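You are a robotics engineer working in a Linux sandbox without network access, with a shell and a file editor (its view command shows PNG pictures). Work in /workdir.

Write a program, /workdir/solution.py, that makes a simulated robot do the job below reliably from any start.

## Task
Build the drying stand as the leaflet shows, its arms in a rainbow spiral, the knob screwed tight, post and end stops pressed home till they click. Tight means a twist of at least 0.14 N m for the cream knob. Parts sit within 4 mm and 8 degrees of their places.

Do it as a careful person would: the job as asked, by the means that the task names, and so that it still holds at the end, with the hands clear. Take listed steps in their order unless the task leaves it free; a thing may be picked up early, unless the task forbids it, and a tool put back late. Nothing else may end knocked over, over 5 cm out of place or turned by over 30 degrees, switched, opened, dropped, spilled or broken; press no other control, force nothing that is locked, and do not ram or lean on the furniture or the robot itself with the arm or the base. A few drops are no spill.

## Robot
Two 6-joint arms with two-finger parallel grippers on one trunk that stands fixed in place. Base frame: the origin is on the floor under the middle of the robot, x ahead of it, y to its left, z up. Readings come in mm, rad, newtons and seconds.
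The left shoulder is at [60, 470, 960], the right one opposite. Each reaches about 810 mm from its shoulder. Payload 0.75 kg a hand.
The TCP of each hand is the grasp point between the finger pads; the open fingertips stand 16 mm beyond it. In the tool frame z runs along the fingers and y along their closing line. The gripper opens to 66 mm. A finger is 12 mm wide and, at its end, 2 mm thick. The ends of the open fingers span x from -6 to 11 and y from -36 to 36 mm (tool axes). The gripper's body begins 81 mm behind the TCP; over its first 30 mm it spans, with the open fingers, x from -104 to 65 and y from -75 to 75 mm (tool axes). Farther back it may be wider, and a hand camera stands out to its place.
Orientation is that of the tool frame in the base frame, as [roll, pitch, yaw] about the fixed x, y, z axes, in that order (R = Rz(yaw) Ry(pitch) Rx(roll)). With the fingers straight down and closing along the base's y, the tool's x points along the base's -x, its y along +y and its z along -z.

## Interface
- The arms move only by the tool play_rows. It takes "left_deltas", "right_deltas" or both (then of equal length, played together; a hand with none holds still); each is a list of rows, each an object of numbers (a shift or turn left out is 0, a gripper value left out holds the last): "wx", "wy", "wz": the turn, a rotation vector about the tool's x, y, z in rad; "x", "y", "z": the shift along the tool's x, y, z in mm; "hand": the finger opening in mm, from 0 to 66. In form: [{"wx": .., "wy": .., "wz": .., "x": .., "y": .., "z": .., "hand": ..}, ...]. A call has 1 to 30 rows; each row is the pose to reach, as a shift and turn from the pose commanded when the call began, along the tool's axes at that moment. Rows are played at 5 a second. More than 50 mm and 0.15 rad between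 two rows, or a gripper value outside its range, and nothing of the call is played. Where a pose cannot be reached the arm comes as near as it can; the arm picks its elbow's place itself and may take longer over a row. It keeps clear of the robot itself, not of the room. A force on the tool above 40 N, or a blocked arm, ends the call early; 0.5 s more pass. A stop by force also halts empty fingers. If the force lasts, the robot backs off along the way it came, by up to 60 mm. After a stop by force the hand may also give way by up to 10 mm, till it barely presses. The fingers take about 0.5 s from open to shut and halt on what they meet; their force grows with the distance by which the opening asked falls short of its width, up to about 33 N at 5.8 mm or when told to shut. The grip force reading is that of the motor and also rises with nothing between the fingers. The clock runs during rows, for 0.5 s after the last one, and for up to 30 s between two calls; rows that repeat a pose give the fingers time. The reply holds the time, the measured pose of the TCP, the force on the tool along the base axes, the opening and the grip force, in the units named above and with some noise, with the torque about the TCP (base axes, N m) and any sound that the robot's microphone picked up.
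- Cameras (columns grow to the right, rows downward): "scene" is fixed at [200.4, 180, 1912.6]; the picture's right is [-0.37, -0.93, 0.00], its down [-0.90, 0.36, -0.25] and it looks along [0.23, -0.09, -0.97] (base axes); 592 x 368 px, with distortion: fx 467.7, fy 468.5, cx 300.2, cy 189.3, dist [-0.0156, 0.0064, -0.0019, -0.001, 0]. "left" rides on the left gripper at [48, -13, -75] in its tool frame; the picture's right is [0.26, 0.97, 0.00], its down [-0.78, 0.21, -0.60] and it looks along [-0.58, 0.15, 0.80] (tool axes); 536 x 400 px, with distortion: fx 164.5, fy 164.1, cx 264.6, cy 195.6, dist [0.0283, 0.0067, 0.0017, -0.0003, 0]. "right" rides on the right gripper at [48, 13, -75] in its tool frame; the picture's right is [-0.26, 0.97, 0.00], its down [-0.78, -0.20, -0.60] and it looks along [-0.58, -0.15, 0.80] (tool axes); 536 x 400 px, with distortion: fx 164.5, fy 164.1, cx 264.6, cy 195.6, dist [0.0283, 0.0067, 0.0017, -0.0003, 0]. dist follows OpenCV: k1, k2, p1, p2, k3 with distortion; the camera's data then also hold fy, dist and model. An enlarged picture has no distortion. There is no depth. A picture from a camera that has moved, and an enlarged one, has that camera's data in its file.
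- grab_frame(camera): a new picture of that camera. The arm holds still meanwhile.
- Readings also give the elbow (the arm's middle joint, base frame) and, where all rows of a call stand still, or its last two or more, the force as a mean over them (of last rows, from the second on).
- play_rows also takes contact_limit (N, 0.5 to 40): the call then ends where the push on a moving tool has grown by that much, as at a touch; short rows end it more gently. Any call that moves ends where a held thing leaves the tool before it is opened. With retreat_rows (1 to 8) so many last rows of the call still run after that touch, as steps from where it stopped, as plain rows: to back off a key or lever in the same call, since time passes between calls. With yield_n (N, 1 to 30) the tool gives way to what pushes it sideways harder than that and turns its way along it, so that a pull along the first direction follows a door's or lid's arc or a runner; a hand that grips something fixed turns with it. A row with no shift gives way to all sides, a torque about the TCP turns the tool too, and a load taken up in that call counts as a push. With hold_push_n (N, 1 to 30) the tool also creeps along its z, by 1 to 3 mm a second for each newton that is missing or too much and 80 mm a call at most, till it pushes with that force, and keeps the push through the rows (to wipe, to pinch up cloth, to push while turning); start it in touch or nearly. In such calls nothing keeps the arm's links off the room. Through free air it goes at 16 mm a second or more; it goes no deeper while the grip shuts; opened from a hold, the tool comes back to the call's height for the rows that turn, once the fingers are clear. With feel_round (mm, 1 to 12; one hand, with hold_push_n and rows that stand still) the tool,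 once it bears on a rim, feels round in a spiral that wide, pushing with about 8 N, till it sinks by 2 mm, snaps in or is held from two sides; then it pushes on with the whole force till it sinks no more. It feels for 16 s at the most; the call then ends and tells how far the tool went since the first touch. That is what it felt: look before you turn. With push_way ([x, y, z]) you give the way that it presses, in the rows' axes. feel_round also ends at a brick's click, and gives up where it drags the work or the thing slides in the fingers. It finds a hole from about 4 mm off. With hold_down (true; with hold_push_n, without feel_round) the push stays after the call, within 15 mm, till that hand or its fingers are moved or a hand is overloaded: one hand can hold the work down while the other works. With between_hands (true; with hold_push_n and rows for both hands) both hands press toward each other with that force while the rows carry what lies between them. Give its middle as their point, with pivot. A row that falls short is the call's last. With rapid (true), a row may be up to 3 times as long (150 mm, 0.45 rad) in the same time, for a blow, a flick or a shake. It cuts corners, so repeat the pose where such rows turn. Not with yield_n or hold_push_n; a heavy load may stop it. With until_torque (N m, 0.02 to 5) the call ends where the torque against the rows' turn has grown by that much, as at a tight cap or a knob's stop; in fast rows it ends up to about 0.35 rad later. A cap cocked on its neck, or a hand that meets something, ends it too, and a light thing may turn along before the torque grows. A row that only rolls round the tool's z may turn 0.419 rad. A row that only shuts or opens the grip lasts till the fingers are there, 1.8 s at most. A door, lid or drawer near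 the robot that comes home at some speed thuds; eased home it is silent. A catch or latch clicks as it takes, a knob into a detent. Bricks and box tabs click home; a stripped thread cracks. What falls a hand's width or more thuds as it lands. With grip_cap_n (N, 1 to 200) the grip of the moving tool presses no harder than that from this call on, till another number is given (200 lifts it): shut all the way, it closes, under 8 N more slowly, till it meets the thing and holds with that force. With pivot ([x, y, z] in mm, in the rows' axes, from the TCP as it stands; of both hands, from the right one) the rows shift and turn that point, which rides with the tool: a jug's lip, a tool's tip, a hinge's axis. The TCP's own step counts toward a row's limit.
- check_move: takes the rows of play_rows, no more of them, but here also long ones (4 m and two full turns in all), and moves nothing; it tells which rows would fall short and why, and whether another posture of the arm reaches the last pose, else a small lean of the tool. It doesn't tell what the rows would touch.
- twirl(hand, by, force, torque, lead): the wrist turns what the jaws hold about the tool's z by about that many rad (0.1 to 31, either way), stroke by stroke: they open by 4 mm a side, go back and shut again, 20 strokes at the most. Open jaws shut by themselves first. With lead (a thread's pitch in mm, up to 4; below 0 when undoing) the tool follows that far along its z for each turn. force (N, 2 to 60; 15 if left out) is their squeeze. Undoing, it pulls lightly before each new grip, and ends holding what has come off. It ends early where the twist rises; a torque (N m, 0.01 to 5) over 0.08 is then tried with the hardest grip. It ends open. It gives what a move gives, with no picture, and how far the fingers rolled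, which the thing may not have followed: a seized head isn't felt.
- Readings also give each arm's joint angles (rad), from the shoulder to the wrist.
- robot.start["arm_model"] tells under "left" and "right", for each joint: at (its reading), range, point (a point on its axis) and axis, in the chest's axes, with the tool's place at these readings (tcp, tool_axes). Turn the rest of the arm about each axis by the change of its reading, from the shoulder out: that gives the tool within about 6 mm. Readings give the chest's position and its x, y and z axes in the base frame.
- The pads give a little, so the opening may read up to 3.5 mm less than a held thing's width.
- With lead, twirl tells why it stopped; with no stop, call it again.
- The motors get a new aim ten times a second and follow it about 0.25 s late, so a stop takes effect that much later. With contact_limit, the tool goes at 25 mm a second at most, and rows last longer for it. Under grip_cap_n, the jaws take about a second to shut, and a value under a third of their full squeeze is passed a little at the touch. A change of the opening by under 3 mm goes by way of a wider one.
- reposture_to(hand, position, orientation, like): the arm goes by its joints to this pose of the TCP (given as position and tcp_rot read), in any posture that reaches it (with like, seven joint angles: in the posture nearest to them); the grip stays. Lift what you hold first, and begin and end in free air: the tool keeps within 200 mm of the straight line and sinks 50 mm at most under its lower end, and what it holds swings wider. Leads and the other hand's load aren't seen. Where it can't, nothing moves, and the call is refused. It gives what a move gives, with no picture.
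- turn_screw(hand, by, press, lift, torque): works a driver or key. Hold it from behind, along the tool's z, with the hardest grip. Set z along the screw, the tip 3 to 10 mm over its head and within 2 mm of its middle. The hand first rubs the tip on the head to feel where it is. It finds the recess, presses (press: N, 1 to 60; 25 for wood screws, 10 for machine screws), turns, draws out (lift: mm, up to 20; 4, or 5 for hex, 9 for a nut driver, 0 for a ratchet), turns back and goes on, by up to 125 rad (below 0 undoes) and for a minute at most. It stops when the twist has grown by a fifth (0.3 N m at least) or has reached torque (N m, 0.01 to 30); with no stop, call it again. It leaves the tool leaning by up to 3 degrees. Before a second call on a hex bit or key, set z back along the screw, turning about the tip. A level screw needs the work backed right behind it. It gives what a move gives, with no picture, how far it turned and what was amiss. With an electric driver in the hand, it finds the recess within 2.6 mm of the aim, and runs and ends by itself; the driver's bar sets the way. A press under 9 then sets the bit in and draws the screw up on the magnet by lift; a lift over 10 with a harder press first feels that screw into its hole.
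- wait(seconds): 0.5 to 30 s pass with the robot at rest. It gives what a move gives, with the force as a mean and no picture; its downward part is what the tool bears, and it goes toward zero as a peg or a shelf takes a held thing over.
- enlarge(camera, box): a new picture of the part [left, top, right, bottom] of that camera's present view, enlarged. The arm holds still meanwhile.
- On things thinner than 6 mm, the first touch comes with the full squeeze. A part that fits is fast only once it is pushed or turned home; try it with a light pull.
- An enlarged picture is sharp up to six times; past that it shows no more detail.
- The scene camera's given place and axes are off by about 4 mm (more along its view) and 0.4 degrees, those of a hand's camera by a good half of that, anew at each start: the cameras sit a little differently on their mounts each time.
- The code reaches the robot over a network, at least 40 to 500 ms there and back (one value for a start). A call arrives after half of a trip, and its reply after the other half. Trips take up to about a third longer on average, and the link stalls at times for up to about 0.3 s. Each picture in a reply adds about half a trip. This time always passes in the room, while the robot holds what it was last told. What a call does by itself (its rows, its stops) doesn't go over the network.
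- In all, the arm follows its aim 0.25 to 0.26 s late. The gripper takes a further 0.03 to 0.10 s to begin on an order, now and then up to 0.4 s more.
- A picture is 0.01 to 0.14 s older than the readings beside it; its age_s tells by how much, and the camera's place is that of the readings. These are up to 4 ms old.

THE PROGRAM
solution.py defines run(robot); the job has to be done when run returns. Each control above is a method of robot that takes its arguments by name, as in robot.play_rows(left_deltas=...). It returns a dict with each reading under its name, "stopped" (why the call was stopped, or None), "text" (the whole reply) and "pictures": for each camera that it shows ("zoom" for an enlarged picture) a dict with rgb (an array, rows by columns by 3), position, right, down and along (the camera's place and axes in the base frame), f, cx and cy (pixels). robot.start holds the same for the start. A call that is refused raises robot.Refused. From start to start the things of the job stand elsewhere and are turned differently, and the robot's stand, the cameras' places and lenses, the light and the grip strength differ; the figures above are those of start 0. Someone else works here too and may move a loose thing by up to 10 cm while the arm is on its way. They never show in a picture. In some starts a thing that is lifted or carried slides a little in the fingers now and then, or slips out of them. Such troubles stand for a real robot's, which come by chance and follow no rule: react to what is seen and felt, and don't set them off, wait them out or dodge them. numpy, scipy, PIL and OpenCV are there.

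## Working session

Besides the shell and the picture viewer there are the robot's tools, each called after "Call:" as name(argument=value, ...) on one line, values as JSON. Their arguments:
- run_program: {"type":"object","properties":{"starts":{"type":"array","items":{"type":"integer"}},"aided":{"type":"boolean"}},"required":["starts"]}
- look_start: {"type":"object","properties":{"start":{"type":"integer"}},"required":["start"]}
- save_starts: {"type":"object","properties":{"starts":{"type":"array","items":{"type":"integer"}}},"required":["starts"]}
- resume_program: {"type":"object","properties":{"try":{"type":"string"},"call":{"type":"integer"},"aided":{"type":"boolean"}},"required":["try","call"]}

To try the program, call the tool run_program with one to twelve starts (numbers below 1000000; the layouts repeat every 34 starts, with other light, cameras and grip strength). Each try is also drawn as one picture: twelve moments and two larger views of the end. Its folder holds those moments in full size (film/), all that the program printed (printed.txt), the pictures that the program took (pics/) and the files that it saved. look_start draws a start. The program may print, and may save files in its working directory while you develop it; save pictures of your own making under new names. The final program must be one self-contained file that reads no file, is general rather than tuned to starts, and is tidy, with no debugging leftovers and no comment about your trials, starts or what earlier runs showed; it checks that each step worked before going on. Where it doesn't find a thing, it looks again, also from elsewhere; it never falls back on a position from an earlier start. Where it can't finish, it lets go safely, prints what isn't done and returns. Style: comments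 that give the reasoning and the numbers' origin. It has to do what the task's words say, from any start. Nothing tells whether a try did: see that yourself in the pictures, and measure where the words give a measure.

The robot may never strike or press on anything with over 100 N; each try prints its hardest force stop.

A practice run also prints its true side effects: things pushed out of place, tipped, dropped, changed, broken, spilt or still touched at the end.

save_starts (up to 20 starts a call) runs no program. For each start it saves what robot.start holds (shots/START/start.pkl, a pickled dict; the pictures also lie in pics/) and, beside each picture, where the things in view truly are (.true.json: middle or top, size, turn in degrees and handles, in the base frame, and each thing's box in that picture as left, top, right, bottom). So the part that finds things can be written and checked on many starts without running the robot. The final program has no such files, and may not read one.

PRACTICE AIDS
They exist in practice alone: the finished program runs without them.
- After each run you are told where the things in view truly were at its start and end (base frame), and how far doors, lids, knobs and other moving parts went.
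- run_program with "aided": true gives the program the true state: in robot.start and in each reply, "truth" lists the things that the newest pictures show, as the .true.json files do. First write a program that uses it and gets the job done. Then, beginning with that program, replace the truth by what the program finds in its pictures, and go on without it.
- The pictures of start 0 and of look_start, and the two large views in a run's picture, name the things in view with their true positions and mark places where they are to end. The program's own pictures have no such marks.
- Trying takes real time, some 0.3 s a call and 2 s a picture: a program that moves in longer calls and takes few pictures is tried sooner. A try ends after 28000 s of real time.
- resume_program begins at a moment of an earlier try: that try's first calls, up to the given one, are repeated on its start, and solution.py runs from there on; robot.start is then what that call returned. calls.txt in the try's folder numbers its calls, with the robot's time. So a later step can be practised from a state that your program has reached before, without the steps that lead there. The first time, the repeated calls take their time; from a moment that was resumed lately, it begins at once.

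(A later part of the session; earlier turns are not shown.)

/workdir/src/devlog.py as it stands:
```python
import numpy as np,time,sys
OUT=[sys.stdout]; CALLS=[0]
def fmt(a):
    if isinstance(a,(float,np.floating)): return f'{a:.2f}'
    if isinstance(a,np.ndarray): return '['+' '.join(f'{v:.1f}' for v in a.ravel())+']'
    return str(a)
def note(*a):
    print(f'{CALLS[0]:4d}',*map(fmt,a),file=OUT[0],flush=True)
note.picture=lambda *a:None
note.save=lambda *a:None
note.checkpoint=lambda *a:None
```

```bash
cd /workdir; cat src/i_job.py; cat dev/harness.py; cat dev/kn.py
```

```text
from h_hand import *

# ----------------------------------------------------------------- the job
# Poses of the right hand from which its half of the table is seen from many sides:
# x, y, z in mm, and bearing, tilt and roll in degrees.
LOOKOUTS = [(380, -560, 940, 0, 15, 0), (520, -520, 900, 70, 15, -40), (560, -300, 910, 20, 20, -120),
            (420, -300, 880, -40, 20, -30), (400, -200, 1030, 30, 10, 0), (300, -240, 950, 70, 15, 70),
            (460, -130, 900, -10, 25, 70), (520, -80, 880, 50, 35, 0), (320, -40, 900, 100, 15, 20)]
SITE_DISTANCE = 410  # from the right shoulder: there the hand can come down on all six pegs
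# The leaflet's order, and each part's height over the foot's underside.
OVERHANG = 200  # from the post: the stand's arms, and room for the hand beside them
SOCKET_DEPTH = 24.5
# How far off a part may be and still be led in by the chamfers (mm).
CAPTURE = {"post": 1.5, "dish": 4, "sleeve": 4, "arm": 4, "collar": 1.5, "knob": 1.5, "stop": 1.3}
HOVER = 25  # mm over its entry from which a part is aimed
ARM_PLACES = [shift(z=103 + HUB_HEIGHT * k) @ turn(2, 60 * DEG * k) for k in range(6)]
PLACES = {"foot": FLAT, "post": shift(z=BOSS_HEIGHT - SOCKET_DEPTH), "dish": shift(z=BOSS_HEIGHT), "sleeve": shift(z=43),
          **dict(zip(HUES, ARM_PLACES)), "collar": shift(z=211), "knob": shift(z=220),
          **{stop: arm @ shift(ARM_LENGTH, 0, PAD_HEIGHT) for stop, arm in zip(STOPS, ARM_PLACES)}}
# Where the next part first meets one that others are put on.
SPIKES = {"foot": shift(z=BOSS_HEIGHT), "post": shift(z=POST_LENGTH), "arm": shift(ARM_LENGTH, 0, PEG_TOP)}
SPIKE_SHAPES = {"foot": SHAPES["socket"], "post": SHAPES["stud"], "arm": SHAPES["peg"]}
ALIKE = {"foot": SIXTHS, "post": SIXTHS, "arm": [FLAT]}  # turns that make no difference; others are round


class Job:
    def __init__(self, robot):
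        self.robot, self.world = robot, World()
        self.parts, self.site, self.kept_free = self.world.parts, None, []
        self.right, self.left = self.hands = [Hand(robot, side, self.world) for side in ("right", "left")]

    def survey(self):
        """Both hands sweep the table, the left in reverse order so that they don't meet."""
        shots = []
        for stations in zip(LOOKOUTS, LOOKOUTS[::-1]):
            goals = [hand.rest(hand.solve(hand.own(shift(*s[:3]) @ pointing(*np.multiply(s[3:], DEG)))))
                     for hand, s in zip(self.hands, stations)]
            if not shots:
                for hand, goal in zip(self.hands, goals):
                    hand.reposture(goal)
            count = max(len(between(hand.aim, goal, 0.8)) for hand, goal in zip(self.hands, goals))
            reply = self.robot.play_rows(**{
                hand.side + "_deltas": hand.rows([*np.linspace(hand.aim, goal, count + 1)[1:], goal, goal], 0)
                for hand, goal in zip(self.hands, goals)})
            for hand, goal in zip(self.hands, goals):
                hand.played(reply, goal)
                # The half of the picture that the fingers leave free is also taken enlarged.
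                pictures = [hand.snap(box) for box in (None, [28, 0, 284, 191], [252, 0, 508, 191])]
                shots.append((hand, pictures, inv(hand.as_read) @ camera_pose(pictures[0])))
        for hand in self.hands:
            # The tool's angles are read in steps of 0.1 degrees; a mean gives the camera's mount more finely.
            mounts = np.array([mount for owner, _, mount in shots if owner is hand])
            note("mount", untwist(inv(hand.mount) @ mounts).mean(0) * [1, 1, 1, 1e3, 1e3, 1e3], untwist(inv(hand.mount) @ mounts).std(0) * [1, 1, 1, 1e3, 1e3, 1e3])  # dev
            hand.mount = hand.mount @ twist(untwist(inv(hand.mount) @ mounts).mean(0))
        views = [View(picture, hand) for hand, pictures, _ in shots for picture in pictures]
        note.save("survey", views)  # dev
        self.world.take_stock(self.hands, views)

    def lane(self):
        """The corners of a way for the foot to the bare table right of the mat, and the parts in that way."""
        foot, mat = self.parts["foot"], self.world.mat

        def on_mat(xs, ys):
            return carry(mat, np.reshape([(x, y, 0) for x in xs for y in ys], (-1, 3)))

        sites = on_mat(range(-100, 200, 20), range(-620, -540, 25)) if self.site is None else self.site[None, :3, 3]
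        reach = np.linalg.norm(sites[:, :2] - SHOULDER["right"][:2], axis=1)
        sites, reach = sites[abs(reach - SITE_DISTANCE) < 55], reach[abs(reach - SITE_DISTANCE) < 55]
        here = carry(inv(mat), foot.pose[:3, 3])[0]
        firsts = np.r_[foot.pose[None, :3, 3], on_mat(range(-100, 101, 10), np.arange(-160, here[1], 40))]
        seconds = on_mat(range(-100, 101, 10), [-400]) if here[1] > -380 else foot.pose[None, :3, 3]
        things = [p for p in self.parts.values() if p is not foot and p.state == "loose"]

        def leg(a, b):
            """For each pair of ends: the length, and each thing's distance from the foot's rim."""
            a, b = a[:, None, None], b[None, :, None]
            points = (a + np.linspace(0, 1, 25)[:, None] * (b - a)) * [1, 1, 0] + [0, 0, MAT_TOP + 3]
            gaps = [p.shape.distance(carry(inv(p.pose), points)).min(-1) - 70 for p in things]
            return np.linalg.norm(b - a, axis=-1)[..., 0], np.stack(gaps, -1)

        (one, gap1), (two, gap2), (three, gap3) = leg(foot.pose[None, :3, 3], firsts), leg(firsts, seconds), leg(seconds, sites)
        gaps = np.minimum(np.minimum(gap1[0, :, None], gap2)[:, :, None], gap3)
        crowding = sum(np.maximum(1 - p.shape.distance(carry(inv(p.pose), sites)) / OVERHANG, 0) for p in things)
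        fixed = np.array([p.kind in ("cradle", "post") for p in things])
        trouble = np.where(gaps < np.where(fixed, 8, 12), np.where(fixed, 50, 1), np.maximum(25 - gaps, 0) / 40)
        costs = (trouble.sum(-1) + ((one[0, :, None] + two)[:, :, None] + three) / 500
                 + ((reach - SITE_DISTANCE) / 60) ** 2 / 2 + 2 * crowding)
        i, j, k = np.unravel_index(costs.argmin(), costs.shape)
        self.site = shift(*sites[k, :2], TABLE_TOP)
        return (np.array([foot.pose[:3, 3], firsts[i], seconds[j], sites[k]]),
                [p for p, gap, stays in zip(things, gaps[i, j, k], fixed) if gap < 12 and not stays])

    def base_of(self, part):
        """The part that this one is put on."""
        if part.kind == "stop":
            return self.parts[list(HUES)[STOPS.index(part.name)]]
        return self.parts["foot" if part.kind == "post" else "post"]

    def seats(self, part):
        """The poses that the part may have in the stand, and the height from which it is aimed."""
        base = self.base_of(part)
        foot = base.pose @ inv(PLACES[base.name]) if base.state == "fitted" else self.site
        entry = (foot @ PLACES[base.name] @ SPIKES[base.kind])[2, 3]
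        seat = foot @ PLACES[part.name]
        return seat @ np.array(ALIKE.get(part.kind, AROUND)), entry - seat[2, 3] + HOVER

    def free_spots(self, part):
        """Poses on the mat or right of it in which the part would lie as usual, with room for the fingers."""
        x, y = np.meshgrid(np.arange(-170, 300, 20), np.arange(-690, 200, 20))
        turns = AROUND[::2] if part.kind in ("arm", "post") else [FLAT]
        places = carry(self.world.mat, np.c_[x.ravel(), y.ravel(), 0 * x.ravel()])
        places = places[np.linalg.norm(places[:, :2] - SHOULDER["right"][:2], axis=1) < 720]
        spots = shift(*places[:, :2].T, self.world.floor(*places[:, :2].T))
        spots = (spots[:, None] @ turns @ RESTS[part.kind][0][0]).reshape(-1, 4, 4)
        points = carry(spots, part.shape.edges[::len(part.shape.edges) // 40, :3])
        things = [*self.world.others(part), (SHAPES["behind"], self.world.mat), *self.kept_free]
        gap = np.min([shape.distance(carry(inv(pose), points)) for shape, pose in things], axis=(0, 2))
        inside, (x, y, _) = self.world.inside_mat(points[..., 0], points[..., 1]), carry(inv(self.world.mat), points).T
        on_table = (inside.max(1) < -8) & (y.max(0) < -430) & (y.min(0) > -715) & (x.min(0) > -165)
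        keep = (gap > 14) & ((inside.min(1) > 3) | on_table)
        from_site = np.linalg.norm(points[keep, :, :2] - self.site[:2, 3], axis=2).mean(1)
        return spots[keep], np.maximum(1 - (gap[keep] - 14) / 25, 0) / 2 + np.maximum(1 - from_site / OVERHANG, 0) * 3

    def relay(self, part, goals, rise):
        """A hand and a spot to which it can bring the part, such that the right hand can go on from there."""
        spots, costs = self.free_spots(part)
        costs = costs + self.right.ease(part, spots, goals, rise)
        best = None
        for hand in self.hands:
            reach = np.linalg.norm(spots[:, :2, 3] - SHOULDER[hand.side][:2], axis=1)
            first = np.argsort(costs + (np.maximum(reach - 520, 0) / 80) ** 2)[:40]
            turns = [FLAT] if part.kind in ("arm", "post") else AROUND[::2]
            tried, weights = (spots[first, None] @ turns).reshape(-1, 4, 4), np.repeat(costs[first], len(turns))
            for _ in range(5):
                plan = hand.plan(part, tried, LIFT, cost=weights, seating=False)
                if not plan or best and plan[0] > best[1][0]:
                    break
                if self.right.plan(part, goals, rise, start=plan[2]):
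                    best = hand, plan, tried, weights
                    break
                weights[np.linalg.norm(tried[:, :3, 3] - plan[2][:3, 3], axis=1) < 10] = np.inf
        return best

    def fetch(self, part):
        """Get the part into the right hand, held so that it can be brought to its seat."""
        goals, rise = self.seats(part)
        if self.right.load is part and self.right.plan(part, goals, rise):
            return
        for _ in range(3):
            self.ready(part)
            plan = self.right.plan(part, goals, rise)
            relay = None if plan and plan[0] < 4 else self.relay(part, goals, rise)
            note("fetch", part.name, plan and plan[0], relay and (relay[0].side, round(relay[1][0], 1)))  # dev
            if plan and (not relay or plan[0] < relay[1][0] + 2):
                self.call(self.right)
                return self.right.take(part, plan[1])
            if not relay:
                break
            self.shift_part(part, *relay)
        raise Trouble(f"the {part.name} is out of reach")

    def shift_part(self, part, hand, plan, spots, costs):
        self.call(hand)
        hand.take(part, plan[1])
        hand.put(spots, costs)

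    def set_aside(self, part):
        relay = self.relay(part, *self.seats(part))
        if not relay:
            raise Trouble(f"no place is free for the {part.name}")
        self.shift_part(part, *relay)

    def clear_site(self):
        """Move the parts away that the growing stand would bar the hand from."""
        stand = []
        for part in map(self.parts.get, list(PLACES)[1:]):
            goals, rise = self.seats(part)
            if part.state == "loose" and np.linalg.norm(part.middle[:2] - self.site[:2, 3]) < OVERHANG + 60:
                plan = self.right.plan(part, goals, rise, more=stand)
                if not plan or plan[0] > 3:
                    self.set_aside(part)
            stand += [(part.shape, goals[0])] * (part.kind == "arm" or part.kind == "post")

    def call(self, hand):
        """Let this hand have the table to itself."""
        for other in self.hands:
            if other is not hand and np.abs(other.q - other.solve(other.own(PARKED))).max() > 0.1:
                other.park()

    def slide_foot(self, corners):
        """One leg of the foot's way, as long as one grip allows; by the right hand if it can."""
        foot = self.parts["foot"]
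        way = next((c - corners[0] for c in corners[1:] if np.hypot(*(c - corners[0])[:2]) > 25), corners[-1] - corners[0])
        length = np.hypot(*way[:2]) + 1e-6
        for limit, hand, share in itertools.product((2.5, 6), self.hands, (1, 0.7, 0.45, 0.25)):
            place = corners[0] + way * min(1, 300 / length) * share
            place[2] = self.world.floor(*place[:2])
            turns = np.arange(-60, 61, 15) * DEG
            goals = shift(*place) @ turn(2, heading(foot.pose) + turns)
            plan = hand.plan(foot, goals, 0, cost=(turns / (70 * DEG)) ** 2)
            if plan and plan[0] < limit:
                note("slide", hand.side, plan[0], corners[0], place)  # dev
                self.call(hand)
                hand.grab(foot, plan[1])
                hand.drag(plan[2])
                hand.let_go("loose")
                foot.pose = shift(*foot.pose[:2, 3], self.world.floor(*foot.pose[:2, 3])) @ turn(2, heading(foot.pose))
                hand.look_at(foot, [], 4)
                return hand.read_socket(foot)
        raise Trouble("the foot is out of reach")

    def place_foot(self):
        """The foot is too heavy to carry and stands too far off to build on it, so it is slid."""
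        foot = self.parts["foot"]
        for _ in range(20):
            self.ready(*(p for p in self.parts.values() if p.pose is not None or p is foot))
            corners, in_lane = self.lane()
            note("lane", corners[:, :2], [p.name for p in in_lane])  # dev
            lane = Shape().block(95, 50, corners[-1, :2])
            for a, b in itertools.pairwise(corners[:, :2]):
                lane.block(80, 50, a, b)
            self.kept_free = [(lane, shift(z=TABLE_TOP))]
            off = inv(self.site) @ foot.pose
            if in_lane:
                self.set_aside(in_lane[0])
            elif np.hypot(*off[:2, 3]) > 25:
                self.slide_foot(corners)
            else:
                self.site, foot.state = foot.pose, "fitted"
                self.kept_free = [(Shape().block(OVERHANG, 50), foot.pose)]
                return self.clear_site()

        raise Trouble("the foot doesn't get to its place")

    def ready(self, *parts):
        """Empty both hands, and find these parts if they are lost."""
        for hand in self.hands:
            if hand.load:
                hand.put(*self.spots_for(hand, hand.load))
        for part in parts:
            if part.state == "lost":
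                self.look_for(part)

    def spots_for(self, hand, part):
        spots, costs = self.free_spots(part)
        first = np.argsort(costs + np.linalg.norm(spots[:, :2, 3] - hand.tool()[:2, 3], axis=1) / 200)[:150]
        turns = [FLAT] if part.kind in ("arm", "post") else AROUND[::2]
        return (spots[first, None] @ turns).reshape(-1, 4, 4), np.repeat(costs[first], len(turns))

    def look_for(self, part):
        """Look for a part round where it was last seen, and then all over the table."""
        if part.pose is not None:
            place = np.r_[part.middle[:2], MAT_TOP]
            hand = self.left if place[1] > 60 else self.right
            self.call(hand)
            views, kinds = [], [part.kind]
            if part.kind == "post":  # it may have gone along with its cradle
                self.parts["cradle"].state, kinds = "lost", ["cradle", "post"]
            for distance in (220, 330):
                views += hand.look_round(place, distance)
                note.save("search", views)  # dev
                self.world.search(views, kinds, [place[:2] - distance, place[:2] + distance])
                if part.state != "lost":
                    return
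        raise Trouble(f"the {part.name} is nowhere to be seen")

    def persist(self, step, *arguments):
        for tries in range(6):
            try:
                return step(*arguments)
            except (Trouble, self.robot.Refused) as why:
                note("TROUBLE", why)  # dev
                last = why
        raise Trouble(last)

    def aim(self, part):
        """Bring the held part over its seat, looking at both. Returns the seat and the entry's height.

        The readings are off by 2 mm up here, differently in each posture. So the spike is measured
        anew, in two pictures from the posture in which the part will be put on."""
        hand, base = self.right, self.base_of(part)
        goals, rise = self.seats(part)
        plan = hand.plan(part, goals, rise)
        if not plan:
            raise Trouble(f"the {part.name} can't be brought to its seat as it is held")
        seat, entry, spike = plan[2], rise - HOVER, base.pose @ SPIKES[base.kind]
        others, views, motion = self.world.others(base, around=spike[:3, 3]), [], np.eye(4)
        for q in self.lookouts(seat @ shift(z=entry) @ inv(hand.grip), spike):
            hand.travel(q)
            hand.check_hold()
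            views.append(hand.picture(ball((motion @ spike)[:3, 3], 14 if views else 24)))
            views[-1].screens.append((part.shape, hand.grip))
            if len(views) == 1:
                motion, share, last = refine(views, [(base.shape, base.pose)], spike, [4, 4, 1, 0.003, 0.003, 0.03],
                                             [3, 3, 0.5, 0, 0, 0.01], others)
            else:
                motion, share, last = refine(views, [(SPIKE_SHAPES[base.kind], motion @ base.pose)], spike,
                                             [3, 3, 3, 1e-4, 1e-4, 0.02 if part.kind == "post" else 1e-4],
                                             [1, 1, 1, 0, 0, 0], others, 8) , 0, 0
                motion, share, last = motion[0] @ first, *motion[1:]
            first = motion
            note("  base", share, last, (motion @ spike - spike)[:3, 3], untwist(motion)[3:] / DEG)  # dev
            note.picture(views[-1], [(base.shape, motion @ base.pose)], "base")  # dev
        return shift(*(motion @ spike - spike)[:3, 3]) @ seat, entry

    def lookouts(self, tool, spike):
        """Readings for two pictures of the spike, a little above this tool pose; the nearer comes last."""
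        hand, chosen = self.right, []
        offsets = np.array([(aside * np.cos(a), aside * np.sin(a), up) for up in range(12, 70, 7) for aside in (0, 12, 25, 40, 55, 80)
                            for a in np.arange(0, 360, 30 if aside else 360) * DEG])
        costs = 1.5 * np.hypot(*offsets[:, :2].T) + offsets[:, 2]
        rim = carry(spike @ AROUND[::3], [7, 0, 0])[:, 0]
        for _ in range(2):
            for offset in offsets[np.argsort(costs)]:
                pose = shift(*offset) @ tool
                q = hand.solve(pose)
                if (np.isfinite(q).all() and hand.sees(pose, rim)
                        and hand.room(q, hand.opening, self.world.others(), hand.outline())[0] > 3):
                    break
            else:
                raise Trouble("the seat can't be seen")
            note("  lookout", offset)  # dev
            chosen.insert(0, q)
            # The other picture is to be taken some 40 mm across the line of sight from this one.
            sight = (pose @ hand.lens() - spike)[:3, 3]
            across = np.linalg.norm(np.cross(offsets - offset, sight), axis=1) / np.linalg.norm(sight)
            costs = costs + 6 * np.maximum(40 - across, 0)
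        return chosen

    def miss(self, seat):
        """How far the held part's origin is from the seat's."""
        return (self.right.tool() @ self.right.grip - seat)[:3, 3]

    def enter(self, part, seat, entry):
        """Thread the part in: down in small steps as long as it is in line, else back into line."""
        hand, mouth = self.right, self.right.grip[:3, 3]
        slack = CAPTURE[part.kind] / 2
        if np.hypot(*self.miss(seat)[:2]) > 4:
            hand.glide(seat @ shift(z=entry + 14) @ inv(hand.grip))
        hand.glide(seat @ shift(z=entry + 3.5) @ inv(hand.grip), 5)
        for _ in range(25):
            miss = self.miss(seat @ shift(z=entry))
            note("   enter", miss, hand.overreach(mouth), hand.force)  # dev
            if miss[2] < -3.5:
                return
            if hand.overreach(mouth)[2] < -4:
                break
            down = 2.5 if np.hypot(*miss[:2]) < slack or miss[2] < -1.5 else np.clip(miss[2] - 2, 0, 2)
            hand.nudge(-np.r_[np.clip(miss[:2], -3, 3), down], mouth)
        raise Trouble(f"the {part.name} doesn't go in")

    def lower(self, part, seat):
        """Slide the part down to its seat, going along with what guides it."""
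        hand, mouth = self.right, self.right.grip[:3, 3]
        for way in (12, 14, 30, 40, 40, 40, 40):
            miss = self.miss(seat)
            goal = max(miss[2] - way, -3)
            hand.glide(shift(*miss[:2] / 2, goal) @ seat @ inv(hand.grip), 5, free=False, contact_limit=18)
            note("   lower", self.miss(seat), hand.overreach(mouth), hand.force)  # dev
            if goal == -3 or self.miss(seat)[2] > goal + 8:
                break
        if self.miss(seat)[2] > 3.5:
            raise Trouble(f"the {part.name} sticks on its way down")

    def press(self, part, seat):
        hand, mouth = self.right, self.right.grip[:3, 3]
        for _ in range(8):
            note("   press", self.miss(seat), hand.overreach(mouth), hand.force, hand.clicks)  # dev
            if hand.clicks:
                return
            hand.nudge([0, 0, -3], mouth)

    def mount(self, part):
        hand = self.right
        self.fetch(part)
        note.checkpoint(self, part.name + " held")  # dev
        seat, entry = self.aim(part)
        hand.clicks = 0
        self.enter(part, seat, entry)
        self.lower(part, seat)
        if part.kind in ("post", "stop"):
            self.press(part, seat)
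        hand.play([hand.rest(hand.q)])
        hand.let_go("fitted")
        part.pose = seat
        hand.look_at(part, [])
        note("  seated", untwist(inv(seat) @ part.pose) / [1, 1, 1, DEG, DEG, DEG])  # dev
import os,sys,pickle,glob,time,traceback,re
os.environ.setdefault('OMP_NUM_THREADS','1')
import devlog
from devlog import note
from i_job import *
from tools import draw
class Spy:
    def __init__(s,r): s.r=r; s.start=r.start; s.Refused=r.Refused; s.last=r.start; s.truth=None; s.full=False
    def __getattr__(s,n):
        f=getattr(s.r,n)
        def g(**k):
            devlog.CALLS[0]+=1
            try: rep=f(**k)
            except s.r.Refused as e: note('REFUSED',n,e); raise
            if 'clock' in rep: s.last=rep
            if rep.get('truth'): s.truth=rep['truth']
            t=rep.get('text','')
            extra=[l for l in t.split('\n') if re.search('sound|heard|click|thud|crack|microphone',l,re.I)]
            if s.full: note('TEXT',t)
            elif rep.get('stopped') or extra: note('REPLY',n,rep.get('stopped'),extra)
            return rep
        return g
def attach(job,r):
    job.robot=r
    for h in job.hands: h.robot=r
def checkpoint(job,label):
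    r=job.robot; rep=r.wait(seconds=.5); attach(job,None)
    key=np.r_[rep['clock'],rep['right_position'],rep['left_position']]
    name=f"/workdir/dev/ck/{os.path.basename(os.getcwd())}_{devlog.CALLS[0]}"
    np.save(name+'.npy',key); pickle.dump((job,devlog.CALLS[0]),open(name+'.pkl','wb')); attach(job,r)
    note('CHECKPOINT',label,'clock',rep['clock'],'real',round(time.time()-T0[0]))
T0=[0]
def picture(view,items,label):
    os.makedirs('ov',exist_ok=True)
    cv2.imwrite(f'ov/{devlog.CALLS[0]:04d}.jpg',draw(view,items,mask=False,text=f'{devlog.CALLS[0]} {label}'),[cv2.IMWRITE_JPEG_QUALITY,92])
    pickle.dump((view.arm.side,view.arm.errors,view.arm.mount,{k:v for k,v in view.__dict__.items() if k in('size','focal','centre','distortion','q')},view.arm.opening,cv2.imencode('.png',view.rgb)[1],[([k for k,v in SHAPES.items() if v is s][0],p) for s,p in items]),open(f'ov/{devlog.CALLS[0]:04d}.pkl','wb'))
def save(label,views):
    pickle.dump([(v.arm.side,v.arm.errors,v.arm.mount,{k:x for k,x in v.__dict__.items() if k in('size','focal','centre','distortion','q')},v.arm.opening,cv2.imencode('.png',v.rgb)[1],[]) for v in views],open(f'{label}_{devlog.CALLS[0]}.pkl','wb'))
def run(robot):
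    T0[0]=time.time(); devlog.OUT[0]=open('log.txt','w'); devlog.CALLS[0]=0
    note.picture,note.save,note.checkpoint=picture,save,checkpoint
    r=Spy(robot)
    try:
        if robot.start['clock']>0:
            s=robot.start; key=np.r_[s['clock'],s['right_position'],s['left_position']]
            f=min(glob.glob('/workdir/dev/ck/*.npy'),key=lambda f:np.abs(np.load(f)-key).sum())
            job,devlog.CALLS[0]=pickle.load(open(f[:-3]+'pkl','rb')); attach(job,r); note('RESUMED',f,np.abs(np.load(f)-key).sum())
        else: job=Job(r)
        import script; script.script(job)
    except BaseException as e:
        note(traceback.format_exc()); print('EXC',repr(e)[:200])
    note('END real',round(time.time()-T0[0]),'clock',r.last['clock'])
from harness import *
def roll(R,angle,step=.4,hold=1,**o):
    n=int(np.ceil(abs(angle)/step)); rows=[{'wz':angle*(k+1)/n} for k in range(n)]+[{'wz':angle}]*hold
    rep=R.robot.play_rows(right_deltas=rows,**o); return R.played(rep,R.aim+[0,0,0,0,0,angle])
def st(R,l,n=0):
    M=[R.moment]
    for k in range(n): R.read(R.robot.wait(seconds=.5)); M.append(R.moment)
    note(l,'q6 %.4f'%R.q[5],'lag6 %.1f'%((R.aim-R.q)[5]*1000),'M',np.mean(M,0)*100,'F',R.force,'open',R.opening,R.robot.last['right_gripper_force'],'tool',R.tool()[:3,3])
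def look(job):
    R=job.right; part=job.parts['knob']; seat=job.temp[0]
    v=R.picture(ball(carry(seat,[0,0,10]),28))
    m,a,b=refine([v],[(part.shape,part.pose)],shift(*part.middle),[2,2,2,.003,.003,.01],[1,1,1,.001,.001,0]); part.pose=shift(*(m@part.pose)[:3,3])
    note('fit',a,(part.pose-seat)[:3,3]); note.picture(v,[(part.shape,part.pose)],'knob')
def back(job):
    R=job.right; part=job.parts['knob']
    R.fingers(48); R.load=None; roll(R,-2.7-R.q[5]); look(job)
    goal=shift(*(carry(part.pose,[0,0,15])[0]-carry(R.tool(),[0,0,5])[0]))@R.tool()
    R.settle(goal,np.array([0,0,5.]),.6)
def push(R,F,a=0,n=2,**o):
    g=R.rest(R.q)+R.lag(R.q,[0,0,-F],TIP); g[5]=R.aim[5]+a
    R.play([g]*n,**o)
def regrip(job,q6,cap=10,F=16):
    R=job.right; part=job.parts['knob']
    R.play([R.rest(R.q)]*2); R.fingers(48); roll(R,q6-R.q[5]); look(job); tr(job)
    goal=shift(*(carry(part.pose,[0,0,15])[0]-carry(R.tool(),[0,0,5])[0]))@R.tool()
    R.settle(goal,np.array([0,0,5.]),.6)
    R.play([R.aim]*6,0,grip_cap_n=cap); st(R,'shut')
    push(R,F); st(R,'push')
def tr(job):
    t=job.robot.truth or []
    note('   truth',[(x['name'][:9],x['centre'][2],x['yaw'],x['tilt']) for x in t if any(k in x['name'] for k in('knob','collar','purple','post'))])
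def side_look(job,z,label,dist=120,n=2,rad=38):
    R=job.right; pt=job.site[:3,3]+[0,0,z]; done=[]
    turns=pointing(np.arange(0,360,10)[:,None,None]*DEG,np.arange(-110,111,5)[:,None]*DEG,np.array([0,90,180,270])*DEG).reshape(-1,4,4)
    S=np.array([-0.4,0,0.917]); sights=turns[:,:3,:3]@S
    q=R.solve(shift(*pt)@turns@shift(*-R.mount[:3,3]-dist*S))
    for i in range(n):
        costs=R.strain(q)*.3+60*(sights[:,2]+.05)**2
        for d in done: costs=costs+20*np.abs(sights@d)**2
        for k in np.argsort(costs):
            if np.isfinite(costs[k]) and R.room(q[k],0,job.world.others())[0]>8: break
        done.append(sights[k]); note('side',sights[k]*100,costs[k])
        R.travel(q[k],0); v=R.picture(ball(pt,rad)); cv2.imwrite(f'{label}{i}.png',v.rgb[...,::-1])
```

```bash
cd /workdir; cat src/c_shapes.py src/d_views.py
```

```text
from b_arm import *

# ------------------------------------------------------------------ shapes


class Shape:
    """What a thing looks like: its sharp edges, its round sides, and solids that hide what is behind."""

    def __init__(self):
        self.edges = np.zeros((0, 13))  # point, tangent, the normals of both faces, hollow or not
        self.sides, self.solids, self.blocks = [], [], []

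    def block(self, radius, top, a=(0, 0), b=None):
        """Room that the thing takes up: an upright cylinder, drawn out from a to b."""
        self.blocks.append((np.array(a, float), np.array(a if b is None else b, float), radius, top))
        return self

    def distance(self, points):
        """How far points in the shape's own frame are from its blocks; below zero inside."""
        gaps = []
        for a, b, radius, top in self.blocks:
            along = np.clip((points[..., :2] - a) @ (b - a) / ((b - a) @ (b - a) + 1e-9), 0, 1)
            aside = np.linalg.norm(points[..., :2] - a - along[..., None] * (b - a), axis=-1) - radius
            above = np.abs(points[..., 2] - top / 2) - top / 2
            gaps.append(np.where((aside > 0) & (above > 0), np.hypot(aside, above), np.maximum(aside, above)))
        return np.min(gaps, axis=0)

    def add_edge(self, points, tangent, normal_a, normal_b, hollow=False):
        columns = [np.broadcast_to(v, points.shape) for v in (points, tangent, normal_a, normal_b)]
        self.edges = np.r_[self.edges, np.c_[(*columns, np.full(len(points), float(hollow)))]]

    def line(self, a, b, normal_a=UP, normal_b=UP, step=1.2):
        a, b = np.array(a, float), np.array(b, float)
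        length = np.linalg.norm(b - a)
        count = int(np.clip(length / step, 2, 40))  # few on long edges, so that the ends count too
        self.add_edge(a + np.outer((np.arange(count) + 0.5) / count, b - a), (b - a) / length,
                      normal_a, normal_b)
        return self

    def solid(self, corners, inset=0.15):
        """A convex solid, a little inside the true one so that it doesn't hide its own edges."""
        planes = np.unique(ConvexHull(corners).equations.round(4), axis=0)
        self.solids.append((planes[:, :3], planes[:, 3] + inset, np.array(corners, float)))
        return self

    def turned(self, profile, x=0.0, hexagon=False, smooth=(), solid=True):
        """A round body or a hexagon with a flat facing x. The profile (radius, height) runs
        outwards, up and inwards; its ends only give normals, and smooth names corners with no edge."""
        profile = np.array(profile, float)
        runs = np.diff(profile, axis=0)
        normals = np.c_[runs[:, 1], -runs[:, 0]] / np.linalg.norm(runs, axis=1)[:, None]
        middle = np.array([x, 0.0, 0.0])

        def swept(pair, angle):
            return np.stack(np.broadcast_arrays(pair[0] * np.cos(angle), pair[0] * np.sin(angle), pair[1]), -1)

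        flats = np.arange(6) * 60 * DEG
        corners = profile / [np.cos(30 * DEG), 1]
        for i in set(range(1, len(profile) - 1)) - set(smooth):
            if hexagon:
                for a in flats:
                    self.line(swept(corners[i], a - 30 * DEG), swept(corners[i], a + 30 * DEG),
                              swept(normals[i - 1], a), swept(normals[i], a))
            else:
                a = np.linspace(0, 2 * np.pi, int(np.clip(7 * profile[i, 0], 24, 160)), endpoint=False)
                hollow = runs[i - 1, 0] * runs[i, 1] < runs[i - 1, 1] * runs[i, 0]
                self.add_edge(middle + swept(profile[i], a), swept((1, 0), a + np.pi / 2),
                              swept(normals[i - 1], a), swept(normals[i], a), hollow)
        for i in np.nonzero(runs[:, 1] > 1.3)[0]:
            if hexagon:
                for a in flats:
                    self.line(swept(corners[i], a + 30 * DEG), swept(corners[i + 1], a + 30 * DEG),
                              swept(normals[i], a), swept(normals[i], a + 60 * DEG))
                rings = [swept(p, flats + 30 * DEG) for p in corners[i:i + 2]]
            else:
                self.sides.append((middle, profile[i], profile[i + 1]))
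                rings = [middle + swept(p, np.arange(16) * np.pi / 8) for p in profile[i:i + 2]]
            if solid:
                self.solid(np.concatenate(rings))
        return self

    def outline(self, eye):
        """Points and tangents of the edges that face the eye, all in the shape's own frame."""
        sight = eye - self.edges[:, :3]
        sight /= np.linalg.norm(sight, axis=1)[:, None]
        facing = np.stack([(sight * self.edges[:, k:k + 3]).sum(1) for k in (6, 9)])
        seen = np.where(self.edges[:, 12] > 0, facing.min(0) > 0.05, facing.max(0) > 0.02)
        rows = [self.edges[seen, :6]]
        for middle, low, high in self.sides:
            e = eye - middle
            slope = (high[0] - low[0]) / (high[1] - low[1])
            ratio = (low[0] + slope * (e[2] - low[1])) / max(np.hypot(e[0], e[1]), 1e-6)
            if abs(ratio) < 0.98:
                count = max(int(high[1] - low[1]), 1)
                for a in np.arctan2(e[1], e[0]) + np.array([-1, 1]) * np.arccos(ratio):
                    start, end = (middle + [r * np.cos(a), r * np.sin(a), z] for r, z in (low, high))
                    rows.append(np.c_[start + np.outer((np.arange(count) + 0.5) / count, end - start),
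                                      np.tile((end - start) / np.linalg.norm(end - start), (count, 1))])
        rows = np.concatenate(rows)
        rows = rows[~self.hides(rows[:, :3], eye)]
        return rows[:, :3], rows[:, 3:]

    def hides(self, points, eye):
        hidden = np.zeros(len(points), bool)
        for normals, offsets, _ in self.solids:
            height = points @ normals.T + offsets
            rise = normals @ eye + offsets - height
            with np.errstate(divide="ignore", invalid="ignore"):
                crossing = -height / rise
            enters = np.where(rise < 0, crossing, 0).max(1, initial=0)
            hidden |= enters < np.where(rise >= 0, crossing, 1).min(1, initial=1)
        return hidden

    def middle(self):
        return (self.edges[:, :3].min(0) + self.edges[:, :3].max(0)) / 2

    def radius(self):
        return np.linalg.norm(self.edges[:, :3] - self.middle, axis=1).max()


def box(low, high):
    return np.array(list(itertools.product(*zip(low, high))), float)


# A finger from its tip up, 1 mm larger than it is: the tool's z, its x from and to, its thickness.
FINGER = np.array([(17.5, -7.5, 8.5, 3.2), (-30, -22, 16.5, 22.5), (-38, -25, 18, 24), (-41, -26, 24.5, 25),
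                   (-49, -28, 28, 25.5), (-57, -24, 25, 25.5), (-76, -19, 22, 25.5)])


def finger_points(sections, opening):
    """Points round these sections of a finger. Its pad slopes by 4 degrees: shut, only the tips touch."""
    return np.array([(x, opening / 2 + y, z) for z, back, front, thick in sections
                     for x in (back, 0, front) for y in (0.06 * (16 - z) - 0.3, thick)])


def fingers_shape(opening):
    shape = Shape()
    for corners in (finger_points(FINGER[:3], opening), finger_points(FINGER[2:], opening)):
        shape.solid(corners, 0).solid(corners * [1, -1, 1], 0)
    return shape


# The kit, measured in enlarged pictures (mm). Each origin is the middle of the underside.
ARM_LENGTH, HUB_HEIGHT, PAD_HEIGHT, PEG_TOP = 114.5, 18.0, 12.6, 21.5
BOSS_HEIGHT, POST_LENGTH, STUD_START = 40.0, 214.0, 195.5
MAT_SIZE, MAT_TOP, TABLE_TOP = np.array([360.0, 850.0]), 736.0, 730.0
STUD = [(4, 194), (4, STUD_START), (4, 212.8), (2.9, POST_LENGTH), (0, POST_LENGTH)]
PEG = [(0, 0), (8.7, 0), (8.7, PAD_HEIGHT), (3.15, PAD_HEIGHT), (3.15, 19.5), (2, PEG_TOP), (0, PEG_TOP)]


def arm_shape():
    shape = Shape().turned([(0, 0), (15, 0), (15, 17.3), (14.4, 17.9), (0, 17.9)])
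    shape.turned([(9, 17.9), (7.26, 17.9), (7.26, 0)], hexagon=True)
    shape.turned(PEG, x=ARM_LENGTH, smooth=[4])
    for side in (-1, 1):
        shape.line((16, side * 4.1, 12.1), (104, side * 4.1, 12.1), (0, side, 0), UP, step=2)
        shape.line((16, side * 4.1, 0), (104, side * 4.1, 0), (0, side, 0), -UP, step=2)
    shape.block(15, HUB_HEIGHT).block(4.1, 12.1, b=(ARM_LENGTH, 0)).block(8.7, PEG_TOP, (ARM_LENGTH, 0))
    return shape.solid(box((10, -4.1, -0.1), (107, 4.1, 12.1)))


def plate_shape(size, height):
    shape = Shape()
    corners = np.array([(-1, -1, 1), (1, -1, 1), (1, 1, 1), (-1, 1, 1)]) * np.r_[np.divide(size, 2), height]
    for a, b in zip(corners, np.roll(corners, 1, axis=0)):
        shape.line(a, b, step=2)
    return shape


SHAPES = {
    "foot": Shape().turned([(0, 1.8), (70, 1.8), (70, 11.1), (19, 14), (17.06, 39), (16.06, 40), (0, 40)], smooth=[3])
    .turned([(9, 40), (7.27, 40), (7.27, 35)], hexagon=True).block(70, 13).block(18.5, BOSS_HEIGHT),
    "post": Shape().turned([(0, 0), (5.7, 0), (7, 2), (7, 189), (4.2, STUD_START), (0, STUD_START)], hexagon=True)
    .turned(STUD, smooth=[1]).block(8, 192).block(4, POST_LENGTH),
    "stud": Shape().turned(STUD, smooth=[1]),
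    "peg": Shape().turned(PEG, x=ARM_LENGTH, smooth=[4]),
    "dish": Shape().turned([(0, 1.9), (56, 1.9), (57, 18), (53.85, 18), (51.85, 3), (8.6, 3), (8.6, 0)],
                           smooth=[4], solid=False).block(57, 18)
    .solid([(54 * np.cos(a), 54 * np.sin(a), z) for a in np.arange(16) * np.pi / 8 for z in (0, 2.9)]),
    "sleeve": Shape().turned([(8.6, 5), (8.6, 0), (12.4, 0), (13, 0.6), (13, 59.4), (12.4, 60), (8.6, 60), (8.6, 55)])
    .block(13, 60),
    "arm": arm_shape(),
    "collar": Shape().turned([(4.5, 3), (4.5, 0.6), (5.1, 0), (14.4, 0), (15, 0.6), (15, 8.4), (14.4, 9), (5.1, 9),
                              (4.5, 8.4), (4.5, 5)]).block(15, 9),
    "knob": Shape().turned([(0, 1.8), (16.15, 1.8), (16.15, 20), (14.9, 22), (0, 22)], smooth=[2]).block(16.7, 22),
    "stop": Shape().turned([(0, 1.2), (9.5, 1.2), (9.5, 16), (8.07, 19.5), (0, 19.5)], smooth=[2]).block(9.5, 19.5),
    "socket": Shape().turned([(17.06, 39), (16.06, 40), (7.27, 40)]).turned([(9, 40), (7.27, 40), (7.27, 35)], hexagon=True),
    "cradle": plate_shape((214, 44), 3).block(24, 3, (-90, 0), (90, 0))
    .block(6.5, 25, (-62, -16), (-62, 16)).block(6.5, 25, (62, -16), (62, 16)),
    "mat": plate_shape(MAT_SIZE, 0),
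    # The leaflet stands 25 mm or more behind the mat, and low things lie on both sides of it.
    "behind": Shape().block(100, 330, (310, -130), (310, 190)).block(100, 50, (300, -420), (300, 480))
    .block(100, 60, (-50, 575), (150, 575)),
}
from c_shapes import *

# ---------------------------------------------------- pictures and edge fits


class View:
    """A picture of a hand's camera, with the readings at which it was taken."""

    def __init__(self, picture, arm):
        self.arm, self.rgb, self.blurs = arm, picture["rgb"], {}
        self.size = np.array(self.rgb.shape[1::-1])
        self.focal = np.array([picture["f"], picture.get("fy", picture["f"])])
        self.centre = np.array([picture["cx"], picture["cy"]])
        self.distortion = picture.get("dist")
        self.q = joints_for(shift(*-SHOULDER[arm.side]) @ camera_pose(picture) @ inv(arm.mount))
        self.fingers = fingers_shape(arm.opening)
        self.screens = [(self.fingers, np.eye(4))]  # what rides on the tool and hides things

    def pose(self):
        return self.arm.tool(self.q) @ self.arm.lens()

    def pixels(self, points):
        """Where points given in the camera's frame lie in the picture."""
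        x, y = np.moveaxis(points[..., :2] / np.maximum(points[..., 2:], 1e-3), -1, 0)
        if self.distortion is not None:
            k1, k2, p1, p2 = self.distortion[:4]
            x, y = np.clip(x, -3, 3), np.clip(y, -3, 3)
            r2 = x * x + y * y
            gain = 1 + k1 * r2 + k2 * r2 * r2
            x, y = (x * gain + 2 * p1 * x * y + p2 * (r2 + 2 * x * x),
                    y * gain + 2 * p2 * x * y + p1 * (r2 + 2 * y * y))
        return np.stack([x, y], -1) * self.focal + self.centre

    def within(self, pixels, border=3):
        return ((pixels > border) & (pixels < self.size - 1 - border)).all(-1)

    def blurred(self, sigma):
        if sigma not in self.blurs:
            self.blurs[sigma] = cv2.GaussianBlur(self.rgb, (0, 0), sigma)
        return self.blurs[sigma]

    def open_area(self):
        """255 where neither a finger nor the picture's border is."""
        area = np.full(self.rgb.shape[:2], 255, np.uint8)
        for _, _, corners in self.fingers.solids:
            points = np.concatenate([corners[:, None] * (1 - t) + corners[None] * t for t in (0, 0.25, 0.5)])
            points = carry(inv(self.arm.lens()), points.reshape(-1, 3))
            pixels = np.clip(self.pixels(points[points[:, 2] > 5]), -2e4, 2e4)
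            cv2.fillConvexPoly(area, cv2.convexHull(pixels.astype(np.int32)), 0)
        grow = 2 * int(self.focal[0] / 50) + 1
        return cv2.erode(area, np.ones((grow, grow), np.uint8), borderValue=0)

    def sighted(self, shape, pose, others=(), gap=3):
        """The shape's edge points that can be seen, about gap pixels apart; poses are the camera's."""
        points, tangents = shape.outline(inv(pose)[:3, 3])
        near = carry(pose, points)
        pixels = self.pixels(near)
        keep = np.nonzero((near[:, 2] > 15) & self.within(pixels))[0]
        keep = keep[np.unique((pixels[keep] / gap).astype(int) @ [1, 10000], return_index=True)[1]]
        for other, place in [*((s, inv(self.arm.lens()) @ p) for s, p in self.screens), *others]:
            if len(keep):
                back = inv(place)
                keep = keep[~other.hides(carry(back, near[keep]), back[:3, 3])]
        return points[keep], tangents[keep]

    def edges_across(self, pixels, normals, reach):
        """For each point the four clearest edges along its normal: their offsets and clearness (0 to 1)."""
        offsets, clearness = np.zeros((2, len(pixels), 4))
        levels = np.clip(np.ceil(np.log2(reach / 4)), 0, 4).astype(int)
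        for level in np.unique(levels):
            k = levels == level
            step, sigma = ((0.5, 0.7), (0.7, 0.8), (1.0, 1.2), (2.0, 2.0), (3.0, 3.0))[level]
            count = int(4 * 2 ** level / step) + 2
            along = np.arange(-count, count + 1) * step
            lines = []
            for aside in np.array([-1, 0, 1]) * (1.5 * sigma + 0.5):
                xy = (pixels[k] + aside * normals[k, ::-1] * [1, -1])[:, None] + along[:, None] * normals[k, None]
                lines.append(cv2.remap(self.blurred(sigma), xy.astype(np.float32), None,
                                       cv2.INTER_LINEAR if level else cv2.INTER_CUBIC,
                                       borderMode=cv2.BORDER_REPLICATE).astype(np.float32))
            profile = sum(lines) / 3
            slope = np.linalg.norm(profile[:, 2:] - profile[:, :-2], axis=2) * (sigma + 0.6) / (2 * step)
            # An edge that runs another way also changes the picture along the expected one.
            askew = np.linalg.norm(lines[0] - lines[2], axis=2)[:, 2:-2] * (sigma + 0.6) / (3 * sigma + 1)
            before, here, after = slope[:, :-2], slope[:, 1:-1], slope[:, 2:]
            peak = (here >= before) & (here > after) & (np.abs(along[2:-2]) <= reach[k, None] + step)
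            clear = peak * here ** 2 / (here ** 2 + 5 ** 2 + 4 * askew ** 2)  # grain gives slopes up to 5
            place = along[2:-2] + step * np.clip(
                0.5 * (before - after) / np.minimum(before - 2 * here + after, -1e-6), -0.5, 0.5)
            best = np.argsort(-clear, axis=1)[:, :4]
            offsets[k], clearness[k] = np.take_along_axis(place, best, 1), np.take_along_axis(clear, best, 1)
        return offsets, clearness


def in_the_way(shapes, poses, i):
    """The shapes whose bounding balls may hide shape i from the camera."""
    middles = np.array([carry(p, s.middle)[0] for s, p in zip(shapes, poses)])
    far = np.linalg.norm(middles, axis=1)
    radii = np.array([s.radius for s in shapes])
    cones = np.arcsin(np.minimum(radii / far, 1))
    apart = np.arccos(np.clip(middles @ middles[i] / far / far[i], -1, 1))
    close = (apart < cones + cones[i]) & (far - radii < far[i] + radii[i])
    return [(shapes[k], poses[k]) for k in np.nonzero(close)[0] if k != i and shapes[k].solids]


def fit(views, shapes, model, spread, search=None, rounds=6, wanted=None, start=0.0):
    """Find the numbers x for which the shapes' edges lie on those in the pictures.

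    model(x) gives each shape's pose in each camera; spread is how far x may be from zero, and
    search how far the first round looks. Shapes past the first `wanted` only hide others.
    Returns x and, for each view and shape, how many points lie on an edge and how many there are."""
    wanted = wanted or len(shapes)
    x, prior = np.zeros(len(spread)) + start, np.diag(1.0 / np.square(spread))
    search = np.asarray(spread if search is None else search)
    for done in range(rounds):
        poses = model(x)
        if done in (0, rounds // 2):
            slopes = np.array([(model(x + e) - poses) / e.sum() for e in np.diag(spread) * 1e-3])
            sighted = [(v, i, *view.sighted(shapes[i], poses[v, i], in_the_way(shapes, poses[v], i)))
                       for v, view in enumerate(views) for i in range(wanted) if may_show(view, shapes[i], poses[v, i])]
            sighted = [s for s in sighted if len(s[2]) >= 4]
        if not sighted:
            return x, *np.zeros((2, len(views), wanted))
        found = []
        for v, i, points, tangents in sighted:
            near = carry(poses[v, i], points)
            pixels = views[v].pixels(near)
            moves = (views[v].pixels(near + 0.01 * np.eye(3)[:, None]) - pixels) / 0.01
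            normals = np.einsum("kpu,pk->pu", moves, tangents @ poses[v, i, :3, :3].T)[:, ::-1] * [-1, 1]
            normals /= np.linalg.norm(normals, axis=1)[:, None] + 1e-9
            across = np.einsum("kpu,pu->pk", moves, normals)
            rows = (across[:, :, None] * np.c_[points, np.ones(len(points))][:, None]).reshape(-1, 12)
            rows = rows @ slopes[:, v, i, :3].reshape(-1, 12).T
            # The band in which edges count narrows from round to round, down to 0.7 pixels.
            band = 0.7 + np.linalg.norm(rows * search, axis=1) * 0.5 ** done * (done < rounds - 1)
            found.append((rows, band, np.full(len(rows), v * wanted + i),
                          *views[v].edges_across(pixels, normals, np.minimum(2.5 * band + 1, 60))))
        rows, band, owner, offsets, clearness = (np.concatenate(a) for a in zip(*found))
        step = np.zeros(len(x))
        for narrowing in (1, 0.9, 0.8, 0.7, 0.6, 0.6):
            width = np.maximum(band * narrowing, 0.7)
            votes = clearness * np.exp(-0.5 * ((offsets - (rows @ step)[:, None]) / width[:, None]) ** 2)
            total = votes.sum(1)
            weight = total / (total + 0.15) / (0.6 ** 2 + (width - 0.7) ** 2)
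            information = prior + rows.T @ (rows * weight[:, None])
            step = np.linalg.solve(information,
                                   rows.T @ (weight * (votes * offsets).sum(1) / (total + 1e-9)) - prior @ x)
        x = x + step
    hits = (clearness * np.exp(-0.5 * (offsets - (rows @ step)[:, None]) ** 2)).max(1)
    fit.cov = np.linalg.inv(information)  # dev
    return x, *(np.bincount(owner, w, len(views) * wanted).reshape(-1, wanted) for w in (hits, None))


def may_show(view, shape, pose):
    """Is the shape's bounding ball in the picture, and near enough for 2.5 mm a pixel?"""
    middle = carry(pose, shape.middle)[0]
    if np.linalg.norm(middle) < 1.5 * shape.radius:
        return True
    margin = 2 * shape.radius * view.focal[0] / max(middle[2], 1)
    return (-shape.radius < middle[2] < 2.5 * view.focal[0] + shape.radius
            and view.within(view.pixels(middle), -margin))
```

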